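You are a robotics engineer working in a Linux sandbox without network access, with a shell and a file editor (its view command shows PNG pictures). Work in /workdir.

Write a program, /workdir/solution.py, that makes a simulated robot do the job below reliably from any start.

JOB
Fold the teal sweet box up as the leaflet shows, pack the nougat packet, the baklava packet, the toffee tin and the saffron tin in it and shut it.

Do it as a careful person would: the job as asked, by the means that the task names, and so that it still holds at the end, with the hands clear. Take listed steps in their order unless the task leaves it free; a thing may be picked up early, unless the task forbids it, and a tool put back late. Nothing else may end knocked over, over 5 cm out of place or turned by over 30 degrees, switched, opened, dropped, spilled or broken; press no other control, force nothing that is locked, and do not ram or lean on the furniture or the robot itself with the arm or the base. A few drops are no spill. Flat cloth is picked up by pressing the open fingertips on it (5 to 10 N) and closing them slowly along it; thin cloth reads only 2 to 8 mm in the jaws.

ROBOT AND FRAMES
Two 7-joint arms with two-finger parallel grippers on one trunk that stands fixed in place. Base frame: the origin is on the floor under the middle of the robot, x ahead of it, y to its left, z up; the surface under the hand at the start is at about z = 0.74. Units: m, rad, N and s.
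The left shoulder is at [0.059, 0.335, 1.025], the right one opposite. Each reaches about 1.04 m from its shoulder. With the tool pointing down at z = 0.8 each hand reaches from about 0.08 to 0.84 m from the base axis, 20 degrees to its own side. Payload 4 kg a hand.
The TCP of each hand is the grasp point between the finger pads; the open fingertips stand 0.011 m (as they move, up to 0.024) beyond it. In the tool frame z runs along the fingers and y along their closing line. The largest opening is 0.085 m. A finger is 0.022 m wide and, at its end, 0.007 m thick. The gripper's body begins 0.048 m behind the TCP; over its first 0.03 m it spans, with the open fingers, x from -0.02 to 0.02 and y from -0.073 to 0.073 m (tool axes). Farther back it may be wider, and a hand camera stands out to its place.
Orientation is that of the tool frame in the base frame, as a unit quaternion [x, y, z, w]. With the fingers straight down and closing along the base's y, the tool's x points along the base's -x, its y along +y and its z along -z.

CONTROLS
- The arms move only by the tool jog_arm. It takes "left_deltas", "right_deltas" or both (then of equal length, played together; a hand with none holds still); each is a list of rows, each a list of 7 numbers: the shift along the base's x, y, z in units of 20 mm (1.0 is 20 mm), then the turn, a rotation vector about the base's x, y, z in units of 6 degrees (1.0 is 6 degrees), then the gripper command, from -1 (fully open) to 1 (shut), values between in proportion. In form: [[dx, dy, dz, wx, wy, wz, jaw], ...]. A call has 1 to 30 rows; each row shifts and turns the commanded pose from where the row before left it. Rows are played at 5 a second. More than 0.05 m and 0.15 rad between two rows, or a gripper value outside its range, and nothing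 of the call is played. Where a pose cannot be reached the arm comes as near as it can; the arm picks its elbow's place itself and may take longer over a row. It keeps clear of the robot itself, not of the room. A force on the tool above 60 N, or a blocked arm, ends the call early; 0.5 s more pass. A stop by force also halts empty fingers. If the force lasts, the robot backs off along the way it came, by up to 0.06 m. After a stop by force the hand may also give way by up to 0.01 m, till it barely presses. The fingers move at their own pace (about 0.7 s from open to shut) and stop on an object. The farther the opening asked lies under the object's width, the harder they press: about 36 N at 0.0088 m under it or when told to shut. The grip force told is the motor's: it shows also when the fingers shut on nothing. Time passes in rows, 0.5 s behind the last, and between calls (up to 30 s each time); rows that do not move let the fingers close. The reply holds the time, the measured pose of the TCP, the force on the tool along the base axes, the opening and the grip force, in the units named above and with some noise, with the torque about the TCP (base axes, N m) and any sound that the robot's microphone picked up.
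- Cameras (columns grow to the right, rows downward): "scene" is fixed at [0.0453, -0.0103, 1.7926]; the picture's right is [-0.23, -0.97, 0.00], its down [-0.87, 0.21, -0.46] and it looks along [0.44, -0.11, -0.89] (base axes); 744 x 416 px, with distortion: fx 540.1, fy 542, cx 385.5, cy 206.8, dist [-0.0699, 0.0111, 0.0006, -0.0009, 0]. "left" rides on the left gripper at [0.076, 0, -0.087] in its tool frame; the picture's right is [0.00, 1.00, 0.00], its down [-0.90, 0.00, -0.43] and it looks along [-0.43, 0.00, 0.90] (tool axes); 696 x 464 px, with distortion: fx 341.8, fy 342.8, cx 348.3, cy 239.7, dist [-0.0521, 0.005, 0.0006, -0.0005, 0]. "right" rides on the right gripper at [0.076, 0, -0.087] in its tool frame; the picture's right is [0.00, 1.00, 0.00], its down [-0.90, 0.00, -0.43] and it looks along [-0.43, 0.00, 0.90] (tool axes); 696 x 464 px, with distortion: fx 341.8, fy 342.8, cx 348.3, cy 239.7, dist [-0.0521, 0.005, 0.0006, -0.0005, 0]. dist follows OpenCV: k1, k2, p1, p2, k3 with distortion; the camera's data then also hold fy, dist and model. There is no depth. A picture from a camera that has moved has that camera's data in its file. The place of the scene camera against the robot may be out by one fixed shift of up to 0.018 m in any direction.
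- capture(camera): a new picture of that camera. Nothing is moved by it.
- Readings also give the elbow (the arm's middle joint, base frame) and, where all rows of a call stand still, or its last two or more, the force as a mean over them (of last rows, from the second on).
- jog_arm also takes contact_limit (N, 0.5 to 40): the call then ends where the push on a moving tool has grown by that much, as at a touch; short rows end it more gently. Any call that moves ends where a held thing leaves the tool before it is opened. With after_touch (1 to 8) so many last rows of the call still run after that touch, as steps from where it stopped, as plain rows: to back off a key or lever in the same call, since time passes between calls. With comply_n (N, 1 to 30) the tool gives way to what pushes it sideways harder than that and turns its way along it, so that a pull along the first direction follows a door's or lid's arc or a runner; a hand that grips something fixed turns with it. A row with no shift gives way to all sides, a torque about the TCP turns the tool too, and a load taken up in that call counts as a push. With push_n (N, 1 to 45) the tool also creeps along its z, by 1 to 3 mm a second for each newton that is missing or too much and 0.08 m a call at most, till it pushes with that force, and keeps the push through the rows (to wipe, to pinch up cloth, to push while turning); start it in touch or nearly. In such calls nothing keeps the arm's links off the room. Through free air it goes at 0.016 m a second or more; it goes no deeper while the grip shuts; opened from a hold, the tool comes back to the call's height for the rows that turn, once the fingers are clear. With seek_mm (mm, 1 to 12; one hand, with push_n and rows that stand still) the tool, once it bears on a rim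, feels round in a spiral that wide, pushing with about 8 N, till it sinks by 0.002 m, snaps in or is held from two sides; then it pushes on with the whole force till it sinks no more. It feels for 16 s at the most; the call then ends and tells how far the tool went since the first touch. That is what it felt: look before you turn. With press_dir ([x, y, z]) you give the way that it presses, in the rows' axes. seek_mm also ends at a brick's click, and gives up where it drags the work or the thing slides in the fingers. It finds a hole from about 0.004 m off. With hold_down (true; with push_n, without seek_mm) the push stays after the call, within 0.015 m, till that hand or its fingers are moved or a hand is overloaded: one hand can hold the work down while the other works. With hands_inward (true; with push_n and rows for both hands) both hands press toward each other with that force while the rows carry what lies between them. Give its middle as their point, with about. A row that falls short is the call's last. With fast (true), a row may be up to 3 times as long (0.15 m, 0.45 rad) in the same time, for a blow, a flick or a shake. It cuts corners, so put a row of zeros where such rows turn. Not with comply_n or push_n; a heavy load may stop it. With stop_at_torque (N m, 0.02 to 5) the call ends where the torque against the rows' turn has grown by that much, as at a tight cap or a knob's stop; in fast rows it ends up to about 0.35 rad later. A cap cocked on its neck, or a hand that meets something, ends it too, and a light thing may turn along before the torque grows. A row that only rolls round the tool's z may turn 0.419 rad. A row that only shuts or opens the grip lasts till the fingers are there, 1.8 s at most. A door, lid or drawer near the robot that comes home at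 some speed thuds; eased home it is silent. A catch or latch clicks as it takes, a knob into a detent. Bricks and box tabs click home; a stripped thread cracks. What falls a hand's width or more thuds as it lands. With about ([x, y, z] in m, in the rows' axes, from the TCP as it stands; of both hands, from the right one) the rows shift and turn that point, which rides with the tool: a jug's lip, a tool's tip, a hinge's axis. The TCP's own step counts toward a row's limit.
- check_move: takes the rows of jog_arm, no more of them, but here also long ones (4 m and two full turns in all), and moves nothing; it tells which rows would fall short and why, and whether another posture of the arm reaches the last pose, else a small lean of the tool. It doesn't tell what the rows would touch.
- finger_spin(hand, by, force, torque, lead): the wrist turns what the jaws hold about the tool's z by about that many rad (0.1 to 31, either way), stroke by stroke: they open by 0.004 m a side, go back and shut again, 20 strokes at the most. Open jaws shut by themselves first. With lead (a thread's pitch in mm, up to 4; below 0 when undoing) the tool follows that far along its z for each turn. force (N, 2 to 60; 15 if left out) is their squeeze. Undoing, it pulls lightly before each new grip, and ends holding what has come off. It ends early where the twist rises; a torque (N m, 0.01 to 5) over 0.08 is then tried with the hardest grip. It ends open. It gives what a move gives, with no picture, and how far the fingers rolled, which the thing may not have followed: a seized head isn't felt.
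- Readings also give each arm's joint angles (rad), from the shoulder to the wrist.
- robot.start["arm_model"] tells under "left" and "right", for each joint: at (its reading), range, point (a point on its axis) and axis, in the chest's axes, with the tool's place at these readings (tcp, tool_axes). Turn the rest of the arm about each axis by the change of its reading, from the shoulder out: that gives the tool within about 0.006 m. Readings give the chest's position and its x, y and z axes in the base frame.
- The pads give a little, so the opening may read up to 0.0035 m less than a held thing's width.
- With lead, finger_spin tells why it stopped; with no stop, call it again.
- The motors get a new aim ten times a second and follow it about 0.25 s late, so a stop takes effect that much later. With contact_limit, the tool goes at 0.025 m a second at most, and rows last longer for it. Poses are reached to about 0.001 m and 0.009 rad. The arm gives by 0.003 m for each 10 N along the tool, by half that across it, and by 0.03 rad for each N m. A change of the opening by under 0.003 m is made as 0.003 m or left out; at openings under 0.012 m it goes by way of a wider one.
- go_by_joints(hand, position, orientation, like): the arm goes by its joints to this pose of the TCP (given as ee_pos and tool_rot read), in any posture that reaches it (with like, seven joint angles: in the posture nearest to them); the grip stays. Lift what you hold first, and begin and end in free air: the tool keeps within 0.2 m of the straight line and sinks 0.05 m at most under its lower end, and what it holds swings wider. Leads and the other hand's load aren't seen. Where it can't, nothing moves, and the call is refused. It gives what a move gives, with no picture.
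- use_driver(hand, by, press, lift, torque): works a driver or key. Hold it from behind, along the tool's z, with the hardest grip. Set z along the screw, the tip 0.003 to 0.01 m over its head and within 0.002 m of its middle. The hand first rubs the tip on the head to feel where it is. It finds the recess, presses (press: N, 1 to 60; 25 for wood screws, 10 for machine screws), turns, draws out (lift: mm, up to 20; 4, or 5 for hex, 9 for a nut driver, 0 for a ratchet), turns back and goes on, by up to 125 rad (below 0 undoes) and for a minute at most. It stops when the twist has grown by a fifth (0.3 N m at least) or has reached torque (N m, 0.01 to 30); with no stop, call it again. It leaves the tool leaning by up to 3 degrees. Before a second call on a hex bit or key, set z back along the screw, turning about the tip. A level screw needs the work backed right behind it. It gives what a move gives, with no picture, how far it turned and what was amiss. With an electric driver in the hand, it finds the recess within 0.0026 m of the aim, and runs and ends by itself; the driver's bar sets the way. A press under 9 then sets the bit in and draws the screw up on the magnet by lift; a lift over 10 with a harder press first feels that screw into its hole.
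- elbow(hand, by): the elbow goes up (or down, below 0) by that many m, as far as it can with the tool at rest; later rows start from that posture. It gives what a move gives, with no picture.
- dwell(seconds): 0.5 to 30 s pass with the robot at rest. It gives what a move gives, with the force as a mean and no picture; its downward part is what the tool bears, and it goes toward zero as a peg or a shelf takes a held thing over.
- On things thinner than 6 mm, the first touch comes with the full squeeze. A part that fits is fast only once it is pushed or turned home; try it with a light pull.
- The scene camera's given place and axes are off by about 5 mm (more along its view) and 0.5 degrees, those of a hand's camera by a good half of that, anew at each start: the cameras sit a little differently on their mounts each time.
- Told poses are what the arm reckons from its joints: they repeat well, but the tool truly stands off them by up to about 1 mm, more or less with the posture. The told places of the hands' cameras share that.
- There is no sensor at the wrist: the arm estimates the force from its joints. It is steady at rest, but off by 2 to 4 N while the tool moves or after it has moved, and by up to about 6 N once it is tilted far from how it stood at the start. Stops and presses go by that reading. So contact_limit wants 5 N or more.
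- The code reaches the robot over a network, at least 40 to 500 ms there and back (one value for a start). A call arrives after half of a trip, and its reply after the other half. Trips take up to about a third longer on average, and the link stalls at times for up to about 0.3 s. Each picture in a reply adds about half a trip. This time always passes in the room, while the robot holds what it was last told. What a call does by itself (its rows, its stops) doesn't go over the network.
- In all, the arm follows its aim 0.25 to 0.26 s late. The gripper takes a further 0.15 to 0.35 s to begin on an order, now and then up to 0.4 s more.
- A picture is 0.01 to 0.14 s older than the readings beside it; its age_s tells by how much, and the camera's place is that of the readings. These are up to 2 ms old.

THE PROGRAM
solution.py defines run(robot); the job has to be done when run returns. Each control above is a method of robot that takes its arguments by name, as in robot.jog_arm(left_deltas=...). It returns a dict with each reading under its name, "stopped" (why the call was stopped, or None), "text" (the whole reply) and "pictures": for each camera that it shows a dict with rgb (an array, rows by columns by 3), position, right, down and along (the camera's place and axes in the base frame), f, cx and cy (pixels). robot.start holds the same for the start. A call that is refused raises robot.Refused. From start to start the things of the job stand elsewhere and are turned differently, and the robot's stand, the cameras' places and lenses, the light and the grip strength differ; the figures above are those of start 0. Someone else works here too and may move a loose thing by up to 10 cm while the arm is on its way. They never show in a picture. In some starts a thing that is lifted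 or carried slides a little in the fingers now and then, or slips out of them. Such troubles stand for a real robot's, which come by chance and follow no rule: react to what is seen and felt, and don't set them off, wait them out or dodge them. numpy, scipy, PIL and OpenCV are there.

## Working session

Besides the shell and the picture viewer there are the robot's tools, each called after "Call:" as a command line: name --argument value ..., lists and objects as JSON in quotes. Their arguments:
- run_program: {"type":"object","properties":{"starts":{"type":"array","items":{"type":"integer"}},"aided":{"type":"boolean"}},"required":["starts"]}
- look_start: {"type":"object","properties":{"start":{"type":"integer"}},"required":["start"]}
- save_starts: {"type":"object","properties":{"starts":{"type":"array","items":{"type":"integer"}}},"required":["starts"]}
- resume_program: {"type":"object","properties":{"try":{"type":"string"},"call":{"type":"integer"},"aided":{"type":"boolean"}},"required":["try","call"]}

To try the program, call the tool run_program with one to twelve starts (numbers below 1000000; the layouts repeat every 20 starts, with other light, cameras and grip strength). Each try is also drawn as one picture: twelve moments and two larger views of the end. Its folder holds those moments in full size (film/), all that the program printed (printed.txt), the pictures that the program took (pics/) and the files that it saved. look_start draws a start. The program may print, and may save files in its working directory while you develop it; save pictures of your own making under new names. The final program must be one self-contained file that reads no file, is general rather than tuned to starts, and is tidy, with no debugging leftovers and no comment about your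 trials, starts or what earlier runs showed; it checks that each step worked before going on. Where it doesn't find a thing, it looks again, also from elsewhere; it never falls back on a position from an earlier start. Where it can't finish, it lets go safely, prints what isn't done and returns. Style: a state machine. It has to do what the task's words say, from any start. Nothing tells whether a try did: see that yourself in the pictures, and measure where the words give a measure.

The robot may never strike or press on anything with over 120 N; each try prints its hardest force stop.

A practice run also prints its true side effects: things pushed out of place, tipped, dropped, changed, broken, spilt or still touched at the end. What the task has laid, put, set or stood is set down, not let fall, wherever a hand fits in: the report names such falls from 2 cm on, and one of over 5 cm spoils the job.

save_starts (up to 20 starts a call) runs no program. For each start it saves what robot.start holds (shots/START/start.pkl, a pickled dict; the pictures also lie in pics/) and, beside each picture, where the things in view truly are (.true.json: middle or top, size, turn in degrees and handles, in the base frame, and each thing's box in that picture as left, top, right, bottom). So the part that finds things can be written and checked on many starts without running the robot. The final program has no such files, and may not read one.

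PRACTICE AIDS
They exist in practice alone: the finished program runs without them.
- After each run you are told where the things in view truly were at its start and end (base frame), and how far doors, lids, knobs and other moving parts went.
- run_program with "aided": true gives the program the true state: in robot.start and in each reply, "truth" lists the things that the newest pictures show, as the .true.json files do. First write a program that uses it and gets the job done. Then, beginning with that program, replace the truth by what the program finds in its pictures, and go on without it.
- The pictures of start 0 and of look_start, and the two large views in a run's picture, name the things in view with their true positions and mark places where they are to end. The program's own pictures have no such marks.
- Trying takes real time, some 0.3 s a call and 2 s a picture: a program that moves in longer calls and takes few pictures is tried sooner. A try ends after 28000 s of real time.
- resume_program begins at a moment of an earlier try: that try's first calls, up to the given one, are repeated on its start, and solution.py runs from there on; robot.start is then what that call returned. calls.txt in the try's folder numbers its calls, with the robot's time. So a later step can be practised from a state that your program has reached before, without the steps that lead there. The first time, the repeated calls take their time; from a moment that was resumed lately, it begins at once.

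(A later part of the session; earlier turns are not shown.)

Call:
run_program --starts '[20,27,25,29,24,33]' --aided true

```text
start 20: the program ran to its end; ended at 4 s after 2 calls; force stops 0; side effects: none; picture: runs/033_start20/film.png
truly, at the start (base frame, m): teal sweet box middle [0.493, -0.027, 0.745], turned 178.0 degrees; nougat packet middle [0.588, 0.276, 0.754], turned -2.0 degrees; teal sweet box inside top [0.493, -0.029, 0.747], turned 178.0 degrees; baklava packet middle [0.361, -0.489, 0.753], turned -121.0 degrees; toffee tin middle [0.412, 0.365, 0.749], turned 15.0 degrees; saffron tin middle [0.612, -0.437, 0.753], turned -107.0 degrees; teal sweet box lid middle [0.486, -0.253, 0.745], turned to 0.0 degrees (shut 90.0, open 0.0); teal sweet box back wall middle [0.489, -0.143, 0.745], turned to -0.0 degrees (shut 90.0, open 0.0); teal sweet box left lid wing middle [0.596, -0.26, 0.745], turned to 0.0 degrees (shut 90.0, open 0.0); teal sweet box right lid wing middle [0.375, -0.253, 0.745], turned to 0.0 degrees (shut 90.0, open 0.0); teal sweet box left back ear middle [0.609, -0.146, 0.745], turned to 0.0 degrees (shut 90.0, open 0.0); grey work mat middle [0.491, -0.087, 0.742], turned -92.0 degrees; teal sweet box lid flap middle [0.482, -0.359, 0.745], turned to 0.0 degrees (shut 90.0, open 0.0); teal sweet box inner wall middle [0.498, 0.143, 0.745], turned to 0.0 degrees (shut 90.0, open 0.0); teal sweet box wall top middle [0.497, 0.116, 0.745], turned to -0.0 degrees (shut 90.0, open 0.0); teal sweet box right back ear middle [0.369, -0.139, 0.745], turned to 0.0 degrees (shut 90.0, open 0.0)
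truly, at the end (base frame, m): teal sweet box middle [0.493, -0.027, 0.745], turned 178.0 degrees; nougat packet middle [0.588, 0.276, 0.754], turned -2.0 degrees; teal sweet box inside top [0.493, -0.029, 0.747], turned 178.0 degrees; baklava packet middle [0.361, -0.489, 0.753], turned -121.0 degrees; toffee tin middle [0.412, 0.365, 0.749], turned 15.0 degrees; saffron tin middle [0.612, -0.437, 0.753], turned -107.0 degrees; teal sweet box front wall middle [0.496, 0.089, 0.745], turned to -0.0 degrees (shut 90.0, open 0.0); teal sweet box wall top middle [0.497, 0.116, 0.745], turned to -0.0 degrees (shut 90.0, open 0.0); teal sweet box lid middle [0.486, -0.253, 0.745], turned to 0.0 degrees (shut 90.0, open 0.0); teal sweet box inner wall middle [0.498, 0.143, 0.745], turned to 0.0 degrees (shut 90.0, open 0.0); teal sweet box lid flap middle [0.482, -0.359, 0.745], turned to 0.0 degrees (shut 90.0, open 0.0); teal sweet box right lid wing middle [0.375, -0.253, 0.745], turned to 0.0 degrees (shut 90.0, open 0.0); teal sweet box left lid wing middle [0.596, -0.26, 0.745], turned to 0.0 degrees (shut 90.0, open 0.0); teal sweet box right front ear middle [0.376, 0.094, 0.745], turned to -0.0 degrees (shut 90.0, open 0.0); teal sweet box left front ear middle [0.617, 0.086, 0.745], turned to -0.0 degrees (shut 90.0, open 0.0); teal sweet box back wall middle [0.489, -0.143, 0.745], turned to -0.0 degrees (shut 90.0, open 0.0)
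truly, parts that move: teal sweet box lid turns from 90 (shut) to 0 (open) degrees: 0 at the start, 0 to 0 on the way, 0 at the end; teal sweet box back wall turns from 90 (shut) to 0 (open) degrees: -0 at the start, -0 to -0 on the way, -0 at the end; teal sweet box left lid wing turns from 90 (shut) to 0 (open) degrees: 0 at the start, 0 to 0 on the way, 0 at the end; teal sweet box right lid wing turns from 90 (shut) to 0 (open) degrees: 0 at the start, 0 to 0 on the way, 0 at the end; teal sweet box left back ear turns from 90 (shut) to 0 (open) degrees: 0 at the start, 0 to 0 on the way, 0 at the end; teal sweet box lid flap turns from 90 (shut) to 0 (open) degrees: 0 at the start, 0 to 0 on the way, 0 at the end; teal sweet box inner wall turns from 90 (shut) to 0 (open) degrees: 0 at the start, 0 to 0 on the way, 0 at the end; teal sweet box wall top turns from 90 (shut) to 0 (open) degrees: -0 at the start, -0 to -0 on the way, -0 at the end

start 27: the program ran to its end; ended at 4 s after 2 calls; force stops 0; side effects: none; picture: runs/033_start27/film.png
truly, at the start (base frame, m): teal sweet box middle [0.656, 0.044, 0.745], turned 179.0 degrees; nougat packet middle [0.564, 0.391, 0.753], turned -37.0 degrees; teal sweet box inside top [0.656, 0.042, 0.747], turned 179.0 degrees; baklava packet middle [0.486, -0.383, 0.754], turned 114.0 degrees; toffee tin middle [0.724, 0.28, 0.753], turned -132.0 degrees; saffron tin middle [0.571, -0.39, 0.753], turned -74.0 degrees; teal sweet box right lid wing middle [0.543, -0.184, 0.745], turned to 0.0 degrees (shut 90.0, open 0.0); teal sweet box right back ear middle [0.535, -0.07, 0.745], turned to 0.0 degrees (shut 90.0, open 0.0); teal sweet box right front ear middle [0.537, 0.163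, 0.745], turned to -0.0 degrees (shut 90.0, open 0.0); teal sweet box lid middle [0.654, -0.182, 0.745], turned to 0.0 degrees (shut 90.0, open 0.0); teal sweet box lid flap middle [0.653, -0.288, 0.745], turned to 0.0 degrees (shut 90.0, open 0.0); teal sweet box back wall middle [0.655, -0.072, 0.745], turned to -0.0 degrees (shut 90.0, open 0.0); teal sweet box inner wall middle [0.658, 0.214, 0.745], turned to 0.0 degrees (shut 90.0, open 0.0); teal sweet box wall top middle [0.658, 0.187, 0.745], turned to -0.0 degrees (shut 90.0, open 0.0); teal sweet box front wall middle [0.658, 0.16, 0.745], turned to -0.0 degrees (shut 90.0, open 0.0); teal sweet box right side middle [0.536, 0.045, 0.745], turned to 0.0 degrees (shut 90.0, open 0.0)
truly, at the end (base frame, m): teal sweet box middle [0.656, 0.044, 0.745], turned 179.0 degrees; nougat packet middle [0.564, 0.391, 0.753], turned -37.0 degrees; teal sweet box inside top [0.656, 0.042, 0.747], turned 179.0 degrees; baklava packet middle [0.486, -0.383, 0.754], turned 114.0 degrees; toffee tin middle [0.724, 0.28, 0.753], turned -132.0 degrees; saffron tin middle [0.571, -0.39, 0.753], turned -74.0 degrees; teal sweet box front wall middle [0.658, 0.16, 0.745], turned to -0.0 degrees (shut 90.0, open 0.0); teal sweet box wall top middle [0.658, 0.187, 0.745], turned to -0.0 degrees (shut 90.0, open 0.0); teal sweet box lid middle [0.654, -0.182, 0.745], turned to 0.0 degrees (shut 90.0, open 0.0); teal sweet box inner wall middle [0.658, 0.214, 0.745], turned to 0.0 degrees (shut 90.0, open 0.0); teal sweet box lid flap middle [0.653, -0.288, 0.745], turned to 0.0 degrees (shut 90.0, open 0.0); teal sweet box right lid wing middle [0.543, -0.184, 0.745], turned to 0.0 degrees (shut 90.0, open 0.0); teal sweet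 box right front ear middle [0.537, 0.163, 0.745], turned to -0.0 degrees (shut 90.0, open 0.0); teal sweet box left lid wing middle [0.765, -0.187, 0.745], turned to 0.0 degrees (shut 90.0, open 0.0); teal sweet box left front ear middle [0.778, 0.16, 0.745], turned to -0.0 degrees (shut 90.0, open 0.0); teal sweet box back wall middle [0.655, -0.072, 0.745], turned to -0.0 degrees (shut 90.0, open 0.0)
truly, parts that move: teal sweet box right lid wing turns from 90 (shut) to 0 (open) degrees: 0 at the start, 0 to 0 on the way, 0 at the end; teal sweet box right back ear turns from 90 (shut) to 0 (open) degrees: 0 at the start, 0 to 0 on the way, 0 at the end; teal sweet box right front ear turns from 90 (shut) to 0 (open) degrees: -0 at the start, -0 to -0 on the way, -0 at the end; teal sweet box lid turns from 90 (shut) to 0 (open) degrees: 0 at the start, 0 to 0 on the way, 0 at the end; teal sweet box lid flap turns from 90 (shut) to 0 (open) degrees: 0 at the start, 0 to 0 on the way, 0 at the end; teal sweet box back wall turns from 90 (shut) to 0 (open) degrees: -0 at the start, -0 to -0 on the way, -0 at the end; teal sweet box inner wall turns from 90 (shut) to 0 (open) degrees: 0 at the start, 0 to 0 on the way, 0 at the end; teal sweet box wall top turns from 90 (shut) to 0 (open) degrees: -0 at the start, -0 to -0 on the way, -0 at the end

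start 25: the program ran to its end; ended at 4 s after 2 calls; force stops 0; side effects: none; picture: runs/033_start25/film.png
truly, at the start (base frame, m): teal sweet box middle [0.649, 0.129, 0.745], turned 177.0 degrees; nougat packet middle [0.604, 0.545, 0.75], turned 36.0 degrees; teal sweet box inside top [0.649, 0.128, 0.747], turned 177.0 degrees; baklava packet middle [0.61, -0.377, 0.75], turned 9.0 degrees; toffee tin middle [0.731, 0.431, 0.753], turned 42.0 degrees; saffron tin middle [0.658, -0.282, 0.753], turned -64.0 degrees; teal sweet box right lid wing middle [0.528, -0.095, 0.745], turned to 0.0 degrees (shut 90.0, open 0.0); teal sweet box lid middle [0.639, -0.097, 0.745], turned to 0.0 degrees (shut 90.0, open 0.0); teal sweet box right back ear middle [0.523, 0.019, 0.745], turned to 0.0 degrees (shut 90.0, open 0.0); teal sweet box right front ear middle [0.534, 0.252, 0.745], turned to -0.0 degrees (shut 90.0, open 0.0); teal sweet box lid flap middle [0.634, -0.203, 0.745], turned to 0.0 degrees (shut 90.0, open 0.0); teal sweet box back wall middle [0.644, 0.014, 0.745], turned to -0.0 degrees (shut 90.0, open 0.0); teal sweet box right side middle [0.528, 0.135, 0.745], turned to 0.0 degrees (shut 90.0, open 0.0); grey work mat middle [0.646, 0.07, 0.742], turned -93.0 degrees; teal sweet box front wall middle [0.654, 0.245, 0.745], turned to -0.0 degrees (shut 90.0, open 0.0); teal sweet box wall top middle [0.655, 0.272, 0.745], turned to -0.0 degrees (shut 90.0, open 0.0)
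truly, at the end (base frame, m): teal sweet box middle [0.649, 0.129, 0.745], turned 177.0 degrees; nougat packet middle [0.604, 0.545, 0.75], turned 36.0 degrees; teal sweet box inside top [0.649, 0.128, 0.747], turned 177.0 degrees; baklava packet middle [0.61, -0.377, 0.75], turned 9.0 degrees; toffee tin middle [0.731, 0.431, 0.753], turned 42.0 degrees; saffron tin middle [0.658, -0.282, 0.753], turned -64.0 degrees; teal sweet box front wall middle [0.654, 0.245, 0.745], turned to -0.0 degrees (shut 90.0, open 0.0); teal sweet box wall top middle [0.655, 0.272, 0.745], turned to -0.0 degrees (shut 90.0, open 0.0); teal sweet box inner wall middle [0.656, 0.299, 0.745], turned to 0.0 degrees (shut 90.0, open 0.0); teal sweet box lid middle [0.639, -0.097, 0.745], turned to 0.0 degrees (shut 90.0, open 0.0); teal sweet box lid flap middle [0.634, -0.203, 0.745], turned to 0.0 degrees (shut 90.0, open 0.0); teal sweet box right lid wing middle [0.528, -0.095, 0.745], turned to 0.0 degrees (shut 90.0, open 0.0); teal sweet box right front ear middle [0.534, 0.252, 0.745], turned to -0.0 degrees (shut 90.0, open 0.0); teal sweet box left lid wing middle [0.749, -0.105, 0.745], turned to 0.0 degrees (shut 90.0, open 0.0); teal sweet box left front ear middle [0.774, 0.241, 0.745], turned to -0.0 degrees (shut 90.0, open 0.0); teal sweet box back wall middle [0.644, 0.014, 0.745], turned to -0.0 degrees (shut 90.0, open 0.0)
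truly, parts that move: teal sweet box right lid wing turns from 90 (shut) to 0 (open) degrees: 0 at the start, 0 to 0 on the way, 0 at the end; teal sweet box lid turns from 90 (shut) to 0 (open) degrees: 0 at the start, 0 to 0 on the way, 0 at the end; teal sweet box right back ear turns from 90 (shut) to 0 (open) degrees: 0 at the start, 0 to 0 on the way, 0 at the end; teal sweet box right front ear turns from 90 (shut) to 0 (open) degrees: -0 at the start, -0 to -0 on the way, -0 at the end; teal sweet box lid flap turns from 90 (shut) to 0 (open) degrees: 0 at the start, 0 to 0 on the way, 0 at the end; teal sweet box back wall turns from 90 (shut) to 0 (open) degrees: -0 at the start, -0 to -0 on the way, -0 at the end; teal sweet box right side turns from 90 (shut) to 0 (open) degrees: 0 at the start, 0 to 0 on the way, 0 at the end; teal sweet box front wall turns from 90 (shut) to 0 (open) degrees: -0 at the start, -0 to -0 on the way, -0 at the end

start 29: the program ran to its end; ended at 4 s after 2 calls; force stops 0; side effects: none; picture: runs/033_start29/film.png
truly, at the start (base frame, m): teal sweet box middle [0.493, 0.194, 0.745], turned -177.0 degrees; nougat packet middle [0.433, 0.478, 0.754], turned -38.0 degrees; teal sweet box inside top [0.493, 0.192, 0.747], turned -177.0 degrees; baklava packet middle [0.391, -0.246, 0.754], turned -143.0 degrees; toffee tin middle [0.608, 0.481, 0.753], turned 85.0 degrees; saffron tin middle [0.585, -0.336, 0.749], turned -106.0 degrees; teal sweet box right lid wing middle [0.394, -0.041, 0.745], turned to 0.0 degrees (shut 90.0, open 0.0); teal sweet box right back ear middle [0.379, 0.073, 0.745], turned to 0.0 degrees (shut 90.0, open 0.0); teal sweet box lid middle [0.504, -0.032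, 0.745], turned to 0.0 degrees (shut 90.0, open 0.0); teal sweet box lid flap middle [0.509, -0.138, 0.745], turned to 0.0 degrees (shut 90.0, open 0.0); teal sweet box back wall middle [0.499, 0.078, 0.745], turned to -0.0 degrees (shut 90.0, open 0.0); teal sweet box front wall middle [0.488, 0.309, 0.745], turned to -0.0 degrees (shut 90.0, open 0.0); teal sweet box wall top middle [0.486, 0.337, 0.745], turned to -0.0 degrees (shut 90.0, open 0.0); teal sweet box inner wall middle [0.485, 0.364, 0.745], turned to 0.0 degrees (shut 90.0, open 0.0); teal sweet box right front ear middle [0.367, 0.305, 0.745], turned to -0.0 degrees (shut 90.0, open 0.0); grey work mat middle [0.496, 0.134, 0.742], turned -87.0 degrees
truly, at the end (base frame, m): teal sweet box middle [0.493, 0.194, 0.745], turned -177.0 degrees; nougat packet middle [0.433, 0.478, 0.754], turned -38.0 degrees; teal sweet box inside top [0.493, 0.192, 0.747], turned -177.0 degrees; baklava packet middle [0.391, -0.246, 0.754], turned -143.0 degrees; toffee tin middle [0.608, 0.481, 0.753], turned 85.0 degrees; saffron tin middle [0.585, -0.336, 0.749], turned -106.0 degrees; teal sweet box front wall middle [0.488, 0.309, 0.745], turned to -0.0 degrees (shut 90.0, open 0.0); teal sweet box wall top middle [0.486, 0.337, 0.745], turned to -0.0 degrees (shut 90.0, open 0.0); teal sweet box lid middle [0.504, -0.032, 0.745], turned to 0.0 degrees (shut 90.0, open 0.0); teal sweet box inner wall middle [0.485, 0.364, 0.745], turned to 0.0 degrees (shut 90.0, open 0.0); teal sweet box lid flap middle [0.509, -0.138, 0.745], turned to 0.0 degrees (shut 90.0, open 0.0); teal sweet box right lid wing middle [0.394, -0.041, 0.745], turned to 0.0 degrees (shut 90.0, open 0.0); teal sweet box right front ear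 middle [0.367, 0.305, 0.745], turned to -0.0 degrees (shut 90.0, open 0.0); teal sweet box left lid wing middle [0.615, -0.03, 0.745], turned to 0.0 degrees (shut 90.0, open 0.0); teal sweet box left front ear middle [0.608, 0.317, 0.745], turned to -0.0 degrees (shut 90.0, open 0.0); teal sweet box back wall middle [0.499, 0.078, 0.745], turned to -0.0 degrees (shut 90.0, open 0.0)
truly, parts that move: teal sweet box right lid wing turns from 90 (shut) to 0 (open) degrees: 0 at the start, 0 to 0 on the way, 0 at the end; teal sweet box right back ear turns from 90 (shut) to 0 (open) degrees: 0 at the start, 0 to 0 on the way, 0 at the end; teal sweet box lid turns from 90 (shut) to 0 (open) degrees: 0 at the start, 0 to 0 on the way, 0 at the end; teal sweet box lid flap turns from 90 (shut) to 0 (open) degrees: 0 at the start, 0 to 0 on the way, 0 at the end; teal sweet box back wall turns from 90 (shut) to 0 (open) degrees: -0 at the start, -0 to -0 on the way, -0 at the end; teal sweet box front wall turns from 90 (shut) to 0 (open) degrees: -0 at the start, -0 to -0 on the way, -0 at the end; teal sweet box wall top turns from 90 (shut) to 0 (open) degrees: -0 at the start, -0 to -0 on the way, -0 at the end; teal sweet box inner wall turns from 90 (shut) to 0 (open) degrees: 0 at the start, 0 to 0 on the way, 0 at the end

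start 24: the program ran to its end; ended at 4 s after 2 calls; force stops 0; side effects: none; picture: runs/033_start24/film.png
truly, at the start (base frame, m): teal sweet box middle [0.447, 0.043, 0.745], turned 180.0 degrees; nougat packet middle [0.382, 0.39, 0.753], turned -159.0 degrees; teal sweet box inside top [0.447, 0.041, 0.747], turned 180.0 degrees; baklava packet middle [0.491, -0.435, 0.752], turned 58.0 degrees; toffee tin middle [0.503, 0.393, 0.752], turned -148.0 degrees; saffron tin middle [0.401, -0.362, 0.753], turned 63.0 degrees; teal sweet box left lid wing middle [0.557, -0.187, 0.745], turned to 0.0 degrees (shut 90.0, open 0.0); teal sweet box lid middle [0.446, -0.183, 0.745], turned to 0.0 degrees (shut 90.0, open 0.0); teal sweet box lid flap middle [0.446, -0.289, 0.745], turned to 0.0 degrees (shut 90.0, open 0.0); teal sweet box back wall middle [0.447, -0.073, 0.745], turned to -0.0 degrees (shut 90.0, open 0.0); teal sweet box left back ear middle [0.567, -0.073, 0.745], turned to 0.0 degrees (shut 90.0, open 0.0); teal sweet box right lid wing middle [0.335, -0.186, 0.745], turned to 0.0 degrees (shut 90.0, open 0.0); grey work mat middle [0.447, -0.017, 0.742], turned -90.0 degrees; teal sweet box inner wall middle [0.448, 0.213, 0.745], turned to 0.0 degrees (shut 90.0, open 0.0); teal sweet box wall top middle [0.448, 0.186, 0.745], turned to -0.0 degrees (shut 90.0, open 0.0); teal sweet box right back ear middle [0.326, -0.071, 0.745], turned to 0.0 degrees (shut 90.0, open 0.0)
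truly, at the end (base frame, m): teal sweet box middle [0.447, 0.043, 0.745], turned 180.0 degrees; nougat packet middle [0.382, 0.39, 0.753], turned -159.0 degrees; teal sweet box inside top [0.447, 0.041, 0.747], turned 180.0 degrees; baklava packet middle [0.491, -0.435, 0.752], turned 58.0 degrees; toffee tin middle [0.503, 0.393, 0.752], turned -148.0 degrees; saffron tin middle [0.401, -0.362, 0.753], turned 63.0 degrees; teal sweet box wall top middle [0.448, 0.186, 0.745], turned to -0.0 degrees (shut 90.0, open 0.0); teal sweet box front wall middle [0.448, 0.159, 0.745], turned to -0.0 degrees (shut 90.0, open 0.0); teal sweet box inner wall middle [0.448, 0.213, 0.745], turned to 0.0 degrees (shut 90.0, open 0.0); teal sweet box lid middle [0.446, -0.183, 0.745], turned to 0.0 degrees (shut 90.0, open 0.0); teal sweet box lid flap middle [0.446, -0.289, 0.745], turned to 0.0 degrees (shut 90.0, open 0.0); teal sweet box right lid wing middle [0.335, -0.186, 0.745], turned to 0.0 degrees (shut 90.0, open 0.0); teal sweet box left lid wing middle [0.557, -0.187, 0.745], turned to 0.0 degrees (shut 90.0, open 0.0); teal sweet box right front ear middle [0.327, 0.161, 0.745], turned to -0.0 degrees (shut 90.0, open 0.0); teal sweet box left front ear middle [0.569, 0.16, 0.745], turned to -0.0 degrees (shut 90.0, open 0.0); teal sweet box back wall middle [0.447, -0.073, 0.745], turned to -0.0 degrees (shut 90.0, open 0.0)
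truly, parts that move: teal sweet box left lid wing turns from 90 (shut) to 0 (open) degrees: 0 at the start, 0 to 0 on the way, 0 at the end; teal sweet box lid turns from 90 (shut) to 0 (open) degrees: 0 at the start, 0 to 0 on the way, 0 at the end; teal sweet box lid flap turns from 90 (shut) to 0 (open) degrees: 0 at the start, 0 to 0 on the way, 0 at the end; teal sweet box back wall turns from 90 (shut) to 0 (open) degrees: -0 at the start, -0 to -0 on the way, -0 at the end; teal sweet box left back ear turns from 90 (shut) to 0 (open) degrees: 0 at the start, 0 to 0 on the way, 0 at the end; teal sweet box right lid wing turns from 90 (shut) to 0 (open) degrees: 0 at the start, 0 to 0 on the way, 0 at the end; teal sweet box inner wall turns from 90 (shut) to 0 (open) degrees: 0 at the start, 0 to 0 on the way, 0 at the end; teal sweet box wall top turns from 90 (shut) to 0 (open) degrees: -0 at the start, -0 to -0 on the way, -0 at the end

start 33: the program ran to its end; ended at 5 s after 2 calls; force stops 0; side effects: none; picture: runs/033_start33/film.png
truly, at the start (base frame, m): teal sweet box middle [0.633, 0.126, 0.745], turned -180.0 degrees; nougat packet middle [0.52, 0.397, 0.754], turned 27.0 degrees; teal sweet box inside top [0.633, 0.124, 0.747], turned -180.0 degrees; baklava packet middle [0.497, -0.254, 0.754], turned 56.0 degrees; toffee tin middle [0.681, 0.43, 0.753], turned 101.0 degrees; saffron tin middle [0.61, -0.3, 0.753], turned 15.0 degrees; teal sweet box right lid wing middle [0.524, -0.104, 0.745], turned to 0.0 degrees (shut 90.0, open 0.0); teal sweet box right front ear middle [0.512, 0.243, 0.745], turned to -0.0 degrees (shut 90.0, open 0.0); teal sweet box right back ear middle [0.513, 0.01, 0.745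], turned to 0.0 degrees (shut 90.0, open 0.0); teal sweet box lid middle [0.635, -0.1, 0.745], turned to 0.0 degrees (shut 90.0, open 0.0); teal sweet box inner wall middle [0.632, 0.296, 0.745], turned to 0.0 degrees (shut 90.0, open 0.0); teal sweet box right side middle [0.512, 0.125, 0.745], turned to 0.0 degrees (shut 90.0, open 0.0); teal sweet box wall top middle [0.632, 0.269, 0.745], turned to -0.0 degrees (shut 90.0, open 0.0); teal sweet box front wall middle [0.632, 0.242, 0.745], turned to -0.0 degrees (shut 90.0, open 0.0); teal sweet box lid flap middle [0.636, -0.206, 0.745], turned to 0.0 degrees (shut 90.0, open 0.0); teal sweet box back wall middle [0.634, 0.01, 0.745], turned to -0.0 degrees (shut 90.0, open 0.0)
truly, at the end (base frame, m): teal sweet box middle [0.633, 0.126, 0.745], turned -180.0 degrees; nougat packet middle [0.52, 0.397, 0.754], turned 27.0 degrees; teal sweet box inside top [0.633, 0.124, 0.747], turned -180.0 degrees; baklava packet middle [0.497, -0.254, 0.754], turned 56.0 degrees; toffee tin middle [0.681, 0.43, 0.753], turned 101.0 degrees; saffron tin middle [0.61, -0.3, 0.753], turned 15.0 degrees; teal sweet box lid middle [0.635, -0.1, 0.745], turned to 0.0 degrees (shut 90.0, open 0.0); teal sweet box front wall middle [0.632, 0.242, 0.745], turned to -0.0 degrees (shut 90.0, open 0.0); teal sweet box wall top middle [0.632, 0.269, 0.745], turned to -0.0 degrees (shut 90.0, open 0.0); teal sweet box inner wall middle [0.632, 0.296, 0.745], turned to 0.0 degrees (shut 90.0, open 0.0); teal sweet box lid flap middle [0.636, -0.206, 0.745], turned to 0.0 degrees (shut 90.0, open 0.0); teal sweet box right lid wing middle [0.524, -0.104, 0.745], turned to 0.0 degrees (shut 90.0, open 0.0); teal sweet box left lid wing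 middle [0.745, -0.103, 0.745], turned to 0.0 degrees (shut 90.0, open 0.0); teal sweet box right front ear middle [0.512, 0.243, 0.745], turned to -0.0 degrees (shut 90.0, open 0.0); teal sweet box left front ear middle [0.753, 0.244, 0.745], turned to -0.0 degrees (shut 90.0, open 0.0); teal sweet box back wall middle [0.634, 0.01, 0.745], turned to -0.0 degrees (shut 90.0, open 0.0)
truly, parts that move: teal sweet box right lid wing turns from 90 (shut) to 0 (open) degrees: 0 at the start, 0 to 0 on the way, 0 at the end; teal sweet box right front ear turns from 90 (shut) to 0 (open) degrees: -0 at the start, -0 to -0 on the way, -0 at the end; teal sweet box right back ear turns from 90 (shut) to 0 (open) degrees: 0 at the start, 0 to 0 on the way, 0 at the end; teal sweet box lid turns from 90 (shut) to 0 (open) degrees: 0 at the start, 0 to 0 on the way, 0 at the end; teal sweet box inner wall turns from 90 (shut) to 0 (open) degrees: 0 at the start, 0 to 0 on the way, 0 at the end; teal sweet box right side turns from 90 (shut) to 0 (open) degrees: 0 at the start, 0 to 0 on the way, 0 at the end; teal sweet box wall top turns from 90 (shut) to 0 (open) degrees: -0 at the start, -0 to -0 on the way, -0 at the end; teal sweet box front wall turns from 90 (shut) to 0 (open) degrees: -0 at the start, -0 to -0 on the way, -0 at the end
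```

```bash
cd /workdir; ls runs | tail -8; cat runs/033_start20/log.txt | tail -40; wc -l dev/f/*.py dev/h.py
```

```text
032_start7
032_start9
033_start20
033_start24
033_start25
033_start27
033_start29
033_start33
== survey call 0 t0
  LOOK 0 ok=True q(458, 499, 1) cpu0.06 at 491,-29,741,-2 err -2.0,-1.6,-2.4,0.0 
 1 t4 survey l 0,129,250 d0,-1,0 F0,-2,0 r 0,-260,250 d0,0,0 F-1,2,0 
Traceback (most recent call last):
  File "solution.py", line 1357, in run
    try: JOB.run()
         ~~~~~~~^^
  File "solution.py", line 723, in run
    self.state = getattr(self, self.state)()
                 ~~~~~~~~~~~~~~~~~~~~~~~~~^^
  File "solution.py", line 1349, in g
    return NEXT.get(name, lambda j, n: n)(self, f(self))
                                                ~^^^^^^
  File "solution.py", line 885, in survey
    for view in self.look():
                ~~~~~~~~~^^
  File "solution.py", line 748, in look
    views = self.views(cameras)
  File "solution.py", line 744, in views
    return [self.view(camera, self.robot.capture(camera=camera)) for camera in cameras]
                              ~~~~~~~~~~~~~~~~~~^^^^^^^^^^^^^^^
  File "solution.py", line 1296, in call
    r = getattr(s.r, name)(**kw); s.n += 1; s.note(r)
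                                            ~~~~~~^^^
  File "solution.py", line 1289, in note
    s.clock = r["clock"]
              ~^^^^^^^^^
KeyError: 'clock'

   67 dev/f/a_base.py
  179 dev/f/b_arms.py
  328 dev/f/c_box.py
  102 dev/f/d_sweets.py
  596 dev/f/e_job.py
   87 dev/f/h.py
 1359 totalwc: dev/h.py: No such file or directory
```

```bash
cd /workdir/dev; cat f/a_base.py f/b_arms.py; cat f/h.py; cat mkf.sh
```

```text
"""Folds the teal sweet box, packs the four sweets in it and shuts it.

Lengths are in mm and angles in degrees. The box frame has its origin under the
middle of the box's base: u points away from the robot, v toward the box's front
wall (the robot's left) and w up. A hand's pose is the array
[u, v, w, spin, lean_u, lean_v, gap] and refers to the tip of the shut fingers.
"""
import cv2
import numpy as np
from scipy.spatial.transform import Rotation

L, R = HANDS = ("left", "right")
SIGN = {L: 1, R: -1}
SHOULDER = {L: np.array([59.0, 335, 1025]), R: np.array([59.0, -335, 1025])}
UP = np.array([0, 0, 1.0])
DOWN = np.diag([-1.0, 1.0, -1.0])
TIP = 24.5      # from the TCP to the tip of the shut fingers
WRIST = 334     # from that tip to the wrist
CARD = 3.0      # thickness of the card
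KEEP = np.nan   # leaves a value of a pose as it is


def sind(a):
    return np.sin(np.radians(a))


def cosd(a):
    return np.cos(np.radians(a))


def turn(rotvec):
    return cv2.Rodrigues(np.radians(np.array(rotvec, float)))[0]


def at(u=KEEP, v=KEEP, w=KEEP, spin=KEEP, lean=(KEEP, KEEP), gap=KEEP):
    return np.array([u, v, w, spin, *lean, gap], float)


def shift(u=0, v=0, w=0, gap=0):
    return at(u, v, w, 0, (0, 0), gap)


STILL = at()


def attitude(pose):
    return turn([-pose[5], pose[4], 0]) @ turn([0, 0, pose[3]]) @ DOWN


class Frame:
    """A level frame, given by its place and its turn in the base frame."""

    def __init__(self, x, y, z, yaw):
        self.origin, self.yaw, self.axes = np.array([x, y, z], float), yaw, turn([0, 0, yaw])

    def point(self, p):
        return np.asarray(p, float) @ self.axes.T + self.origin

    def local(self, p):
        return (np.asarray(p, float) - self.origin) @ self.axes

    def to_base(self, q):
        return at(*self.point(q[:3]), q[3] + self.yaw, self.axes[:2, :2] @ q[4:6], q[6])

    def from_base(self, q):
        return at(*self.local(q[:3]), q[3] - self.yaw, q[4:6] @ self.axes[:2, :2], q[6])


class Setback(Exception):
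    """A step that didn't work out; resume names the state to go on with, if not the same."""

    def __init__(self, why, resume=None):
        super().__init__(why)
        self.resume = resume


# --------------------------------------------------------------- moving the arms

class Arms:
    """Moves both hands through poses of the box frame."""

    def __init__(self, robot):
        self.robot, self.readings = robot, robot.start
        self.frame = Frame(0, 0, 0, 0)
        self.clicks = 0
        self.aims = {}
        for hand in HANDS:
            spin = SIGN[hand] * np.degrees(2.5 - self.readings[hand + "_joint angles"][6])
            self.aims[hand] = at(spin=spin, gap=min(self.readings[hand + "_finger_gap"] * 1000, 85))
            self.sync(hand)

    def call(self, control, **arguments):
        try:
            self.readings = control(**arguments)
        except self.robot.Refused as refusal:
            raise Setback(f"the robot refused: {refusal}")
        self.clicks += self.readings["text"].count("click")

    def measured(self, hand):
        """The hand's pose in the base frame."""
        axes = Rotation.from_quat(self.readings[hand + "_tool_rot"]).as_matrix()
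        back = -axes[:, 2]
        aside = np.hypot(*back[:2])
        lean = back[:2] / max(aside, 1e-9) * np.degrees(np.arctan2(aside, back[2]))
        spun = turn([-lean[1], lean[0], 0]).T @ axes @ DOWN
        spin = np.degrees(np.arctan2(spun[1, 0], spun[0, 0]))
        spin += 360 * np.round((self.aims[hand][3] - spin) / 360)
        tip = np.array(self.readings[hand + "_ee_pos"]) * 1000 - TIP * back
        return at(*tip, spin, lean, self.readings[hand + "_finger_gap"] * 1000)

    def sync(self, hand):
        self.aims[hand][:6] = self.measured(hand)[:6]

    def pose(self, hand):
        return self.frame.from_base(self.measured(hand))

    def aim(self, hand):
        return self.frame.from_base(self.aims[hand])

    def give(self, hand):
        """How far a load holds the tip off its aim."""
        return self.pose(hand)[:3] - self.aim(hand)[:3]

    def gap(self, hand):
        return self.readings[hand + "_finger_gap"] * 1000

    @staticmethod
    def row(start, end):
        before, after = attitude(start), attitude(end)
        travel = end[:3] - start[:3] - TIP * (after - before)[:, 2]
        rotation = np.degrees(Rotation.from_matrix(after @ before.T).as_rotvec())
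        return [float(x) for x in (*(travel / 20), *(rotation / 6), np.clip(1 - end[6] / 42.5, -1, 1))]

    def move(self, left=(), right=(), step=44, swing=8, jaw=99, **options):
        """Plays the hands' waypoints in step with each other; step, swing and jaw limit each row."""
        ways = {hand: way for hand, way in zip(HANDS, (left, right)) if len(way)}
        poses = {hand: [self.aim(hand)] for hand in ways}
        for i in range(max(map(len, ways.values()))):
            goals, rows = {}, 1
            for hand, way in ways.items():
                goal = way[i] if i < len(way) else STILL
                goals[hand] = np.where(np.isnan(goal), poses[hand][-1], goal)
                change = goals[hand] - poses[hand][-1]
                spin, tilt = abs(change[3]), np.hypot(*change[4:6])
                need = max((np.linalg.norm(change[:3]) + 0.43 * tilt) / step,
                           (np.hypot(spin, tilt) + 0.4 * min(spin, tilt)) / swing, abs(change[6]) / jaw)
                rows = max(rows, int(np.ceil(need - 1e-6)))
            for hand, goal in goals.items():
                poses[hand] += list(np.linspace(poses[hand][-1], goal, rows + 1)[1:])
        poses = {hand: [self.frame.to_base(pose) for pose in way] for hand, way in poses.items()}
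        for i in range(0, max(map(len, poses.values())) - 1, 30):
            parts = {hand: way[i:i + 31] for hand, way in poses.items()}
            deltas = {hand + "_deltas": list(map(self.row, part, part[1:])) for hand, part in parts.items()}
            self.call(self.robot.jog_arm, **deltas, **options)
            self.aims.update({hand: part[-1] for hand, part in parts.items()})
            stopped = self.readings["stopped"]
            if stopped or "out of reach" in self.readings["text"]:
                for hand in HANDS if stopped else ways:
                    self.sync(hand)
                if stopped and "contact_limit" in options:
                    return
                raise Setback(stopped or "a pose is out of reach")

    def go(self, hand, *way, **options):
        self.move(**{hand: way}, **options)

    def raise_elbows(self, *hands):
        """With the elbows up, the arms keep clear of each other over the box."""
        for hand in hands:
            self.call(self.robot.elbow, hand=hand, by=0.3)
            self.sync(hand)

    def stretch(self, hand, pose):
        """The distance from the shoulder to the wrist at that pose."""
        pose = self.frame.to_base(at(*pose[:3], 0, pose[4:6], 0))
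        return np.linalg.norm(pose[:3] - WRIST * attitude(pose)[:, 2] - SHOULDER[hand])

    def reachable(self, hand, pose, least=300, most_lean=0):
        """The pose, leant toward or away from the robot as far as its reach asks."""
        pose = pose.copy()
        while self.stretch(hand, pose) > 720 and pose[4] > -40:
            pose[4] -= 1
        while self.stretch(hand, pose) < least and pose[4] < most_lean:
            pose[4] += 1
        return pose

    def compliance(self, hand, pose):
        """How many mm the tip gives for each N on it."""
        dx, dy = (self.frame.point(pose[:3]) - SHOULDER[hand])[:2] / 1000
        return np.array([[0.58, 0, 0.5 * dx], [0, 0.58, 0.4 * dy], [0.5 * dx, 0.4 * dy, 0.3 + dx * dx + dy * dy]])

    def loaded(self, hand, pose, force):
        """The aim that leaves the tip at pose under this force on it."""
        return pose - shift(*self.compliance(hand, pose) @ force)


def jaws(u, v, w, spin, lean, gap):
    """The pose that has the open fingertips on either side of (u, v, w)."""
    pose = at(u, v, w, spin, lean, gap)
    pose[:3] += attitude(pose)[:, 2] * (57.1 - np.sqrt(57.1 ** 2 - max(gap / 2 - 4.9, 0) ** 2))
    return pose


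class Hold:
    """A shut hand that presses a panel on the mat, leaning away from the other hand."""

    def __init__(self, arms, hand, u, v, lean=24, force=32):
        self.arms, self.hand = arms, hand
        self.pose = arms.reachable(hand, at(u, v, 0, SIGN[hand] * 270, (-8, SIGN[hand] * lean), 0), 480, 8)
        self.pose[2] = CARD + 11 * sind(lean) + 6 * abs(sind(self.pose[4]))
        self.force = min(force, 25 / arms.compliance(hand, self.pose)[2, 2])

    def above(self, w):
        return self.pose + shift(w=w)

    def against(self, push=(0, 0)):
        return self.arms.loaded(self.hand, self.pose, np.array([*push, self.force]))


class Edge:
    """Poses of a fingertip that works on the free edge of a panel, length from its crease."""

    def __init__(self, arms, hand, crease, out, length, spin, half=11, overhang=1):
        self.arms, self.hand, self.length, self.spin = arms, hand, length, spin
        self.out, self.crease = np.array([*out, 0], float), np.array([*crease, 0], float)
        landing = self.crease + self.out * (length + half + 6)
        self.lean = arms.reachable(hand, at(*landing, spin, -self.out[:2] * overhang))[4:6]
        tilt = -np.dot(self.lean, out)
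        self.half = half * cosd(tilt) + CARD * np.tan(np.radians(tilt))
        self.crease[2] = half * sind(tilt)

    def at(self, distance, w, gap=0):
        """The finger with its leading face that far outside the crease."""
        return at(*(self.crease + self.out * (distance + self.half) + UP * w), self.spin, self.lean, gap)

    def arc(self, angle, push, down=0):
        """The finger pushing along the panel at that angle, so that friction carries the edge."""
        along, across = self.out * cosd(angle) + UP * sind(angle), UP * cosd(angle) - self.out * sind(angle)
        pose = self.at(self.length * cosd(angle), self.length * sind(angle))
        return self.arms.loaded(self.hand, pose, push * along - min(2, angle / 6) * across + down * UP)

    def rocked(self, pose, twist, roll):
        """The pose with the fingers a little apart, twisted so that one of them bears, and rolled along the edge."""
        change = at(*(self.out * 19 * abs(sind(twist)) + UP * roll / 3), twist, np.cross(UP, self.out)[:2] * roll, 24)
        return pose + change


# ===== dev harness
import pickle, time, sys
_log = open('log.txt', 'w'); _looks = open('looks.pkl', 'wb')
def print(*a): _log.write(' '.join(str(x) for x in a) + '\n'); _log.flush()
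I = lambda a, n=0: ",".join(f"{x:.{n}f}" for x in np.round(a, n) + 0.0)
TN = {n: "teal sweet box " + n.replace("far", "left").replace("near", "right").replace("wing", "lid wing").replace("flap", "lid flap") for n in ANGLE}
SH = {n: "".join(w[0] for w in n.split()).replace("f", "F", n.startswith("far")) if n != "flap" else "fl" for n in ANGLE}
PIV = {"": (0, 0), "inner wall": (0, 170), "wall top": (0, 143.1), "front wall": (0, 115.8), "lid": (0, -226.2), "back wall": (0, -116), "lid flap": (0, -332.1),
       "left lid wing": (110.5, -229.5), "right lid wing": (-110.5, -229.5), "left front ear": (120.5, 117.3), "right front ear": (-120.5, 117.3),
       "left side": (120.9, 0), "right side": (-120.9, 0), "left back ear": (120.3, -115.5), "right back ear": (-120.3, -115.5)}
class Spy:
    def __init__(s, robot):
        s.r, s.start, s.Refused, s.truth, s.shown, s.fresh, s.n = robot, robot.start, robot.Refused, {}, {}, {}, 0
        s.note(robot.start)
    def note(s, r):
        s.clock = r["clock"]
        for t in r.get("truth") or []: s.truth[t["name"]] = t; s.fresh[t["name"]] = r["clock"]
        extra = [e for e in r["text"].split("\n") if e and not e.startswith(("clock", "left_", "right_", "chest", "stop", "left joints", "right joints", "hardest", "elbow", "picture", "truth"))]
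        if extra and s.n: print("   NOTE", " / ".join(extra)[:300])
        if r.get("stopped"): print("   STOP", r["stopped"][:110])
    def __getattr__(s, name):
        def call(**kw):
            r = getattr(s.r, name)(**kw); s.n += 1; s.note(r)
            if name == "capture":
                pickle.dump(("capture", s.n, kw["camera"], {k: v for k, v in r.items() if k not in ("pictures", "text")}), _looks); _looks.flush()
            return r
        return call
    def frame(s):
        a, b = [], []
        for k, uv in PIV.items():
            t = s.truth.get(("teal sweet box " + k).strip())
            if t and s.fresh[t["name"]] > s.clock - 1.5 and abs(t["centre"][2] - 0.7455) < 0.0012: a.append(uv); b.append(np.array(t["centre"][:2]) * 1000)
        t = s.truth.get("teal sweet box")
        if not t: return None
        if len(a) < 3: return np.array([t["centre"][0] * 1000, t["centre"][1] * 1000, 743.6, t["yaw"] % 360 - 180])
        a, b = np.array(a), np.array(b); ac, bc = a - a.mean(0), b - b.mean(0)
        th = np.degrees(np.arctan2((ac[:, 0] * bc[:, 1] - ac[:, 1] * bc[:, 0]).sum(), (ac * bc).sum()))
        return np.array([*(b.mean(0) - turn([0, 0, th])[:2, :2] @ a.mean(0)), 743.6, th])
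    def angles(s):
        now = {SH[n]: round(s.truth[t]["now"]) for n, t in TN.items() if t in s.truth}
        out = " ".join(f"{k}={v}" for k, v in now.items() if abs(v - s.shown.get(k, 0)) > 1)
        s.shown.update({k: v for k, v in now.items() if abs(v - s.shown.get(k, 0)) > 1})
        return out
_move = Arms.move
def move(self, left=(), right=(), **kw):
    try: _move(self, left, right, **kw)
    finally:
        s = self.robot; r = self.readings; f = sys._getframe(1)
        if f.f_code.co_name == "go": f = f.f_back
        print(f" {s.n} t{r['clock']:.0f} {f.f_code.co_name[:9]}", *[f"{h[0]} {I(self.pose(h)[:3])} d{I(self.give(h))} F{I(np.array(r[h + '_ft_force']) @ self.frame.axes)}" + (f" g{self.gap(h):.1f}/{r[h + '_gripper_force']:.0f}" if self.gap(h) > 0.5 else "") for h, w in zip(HANDS, (left, right)) if len(w)], s.angles())
Arms.move = move
_follow = Box.follow
def follow(self, views, expected):
    s = JOB.robot; t0 = time.process_time()
    pickle.dump(("follow", s.n, [v.name for v in views], self.state.copy(), self.covariance.copy(), dict(self.firm), expected, s.frame(), {n: s.truth[t]["now"] for n, t in TN.items() if t in s.truth}), _looks); _looks.flush()
    ok = _follow(self, views, expected); tf = s.frame()
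    off = "" if tf is None else " ".join(f"{SH[n]}:{self[n]:.0f}/{s.truth[t]['now']:.0f}" for n, t in TN.items() if t in s.truth and (n in expected or abs(self[n] - s.truth[t]["now"]) > 7))
    print(f"  LOOK {s.n} ok={ok} q{self.quality} cpu{time.process_time() - t0:.2f}", "at " + I(self.state[:4]), "" if tf is None else "err " + I(self.state[:4] - tf, 1), off if tf is not None else " ".join(f"{SH[n]}:{self[n]:.0f}" for n in expected))
    return ok
Box.follow = follow
_find = Sweet.find
def find(self, views, middle, half, floor):
    s = JOB.robot
    pickle.dump(("find", s.n, [v.name for v in views], self.name, np.array(middle), half, floor, JOB.box.state.copy(), dict(JOB.balances), s.truth.get(self.name)), _looks); _looks.flush()
    ok = _find(self, views, middle, half, floor); t = s.truth.get(self.name)
    def err(p):
        if not t: return I(p)
        e = p - [*(np.array(t["centre"][:2]) * 1000), t["yaw"]]; e[2] = 0 if self.round else (e[2] + 90) % 180 - 90; return "e" + I(e)
    print(f"  FIND {s.n} {self.name[:3]} {ok}", *[f"{err(p)} f{f:.2f} m{m:.2f}" for (p, f), (m, _) in zip(self.debug, self.dbg)], "" if not t else f"true {I(JOB.box.frame.local(np.array(t['centre']) * 1000))} y{t['yaw']} t{t.get('tilt')}")
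    return ok
Sweet.find = find
def traced(name):
    f = getattr(Job, name)
    def g(self):
        print(f"== {name} call {self.robot.n} t{self.robot.clock:.0f}")
        return NEXT.get(name, lambda j, n: n)(self, f(self))
    setattr(Job, name, g)
for _n in Job.STEPS: traced(_n)
NEXT = {}
def begin(job): pass
def run(robot):
    global JOB
    JOB = Job(Spy(robot)); begin(JOB)
    try: JOB.run()
    except Exception:
        import traceback; print(traceback.format_exc())
#!/bin/bash
cd /workdir/dev/f; cat a_base.py b_arms.py c_box.py d_sweets.py e_job.py "$@" > /workdir/solution.py
```

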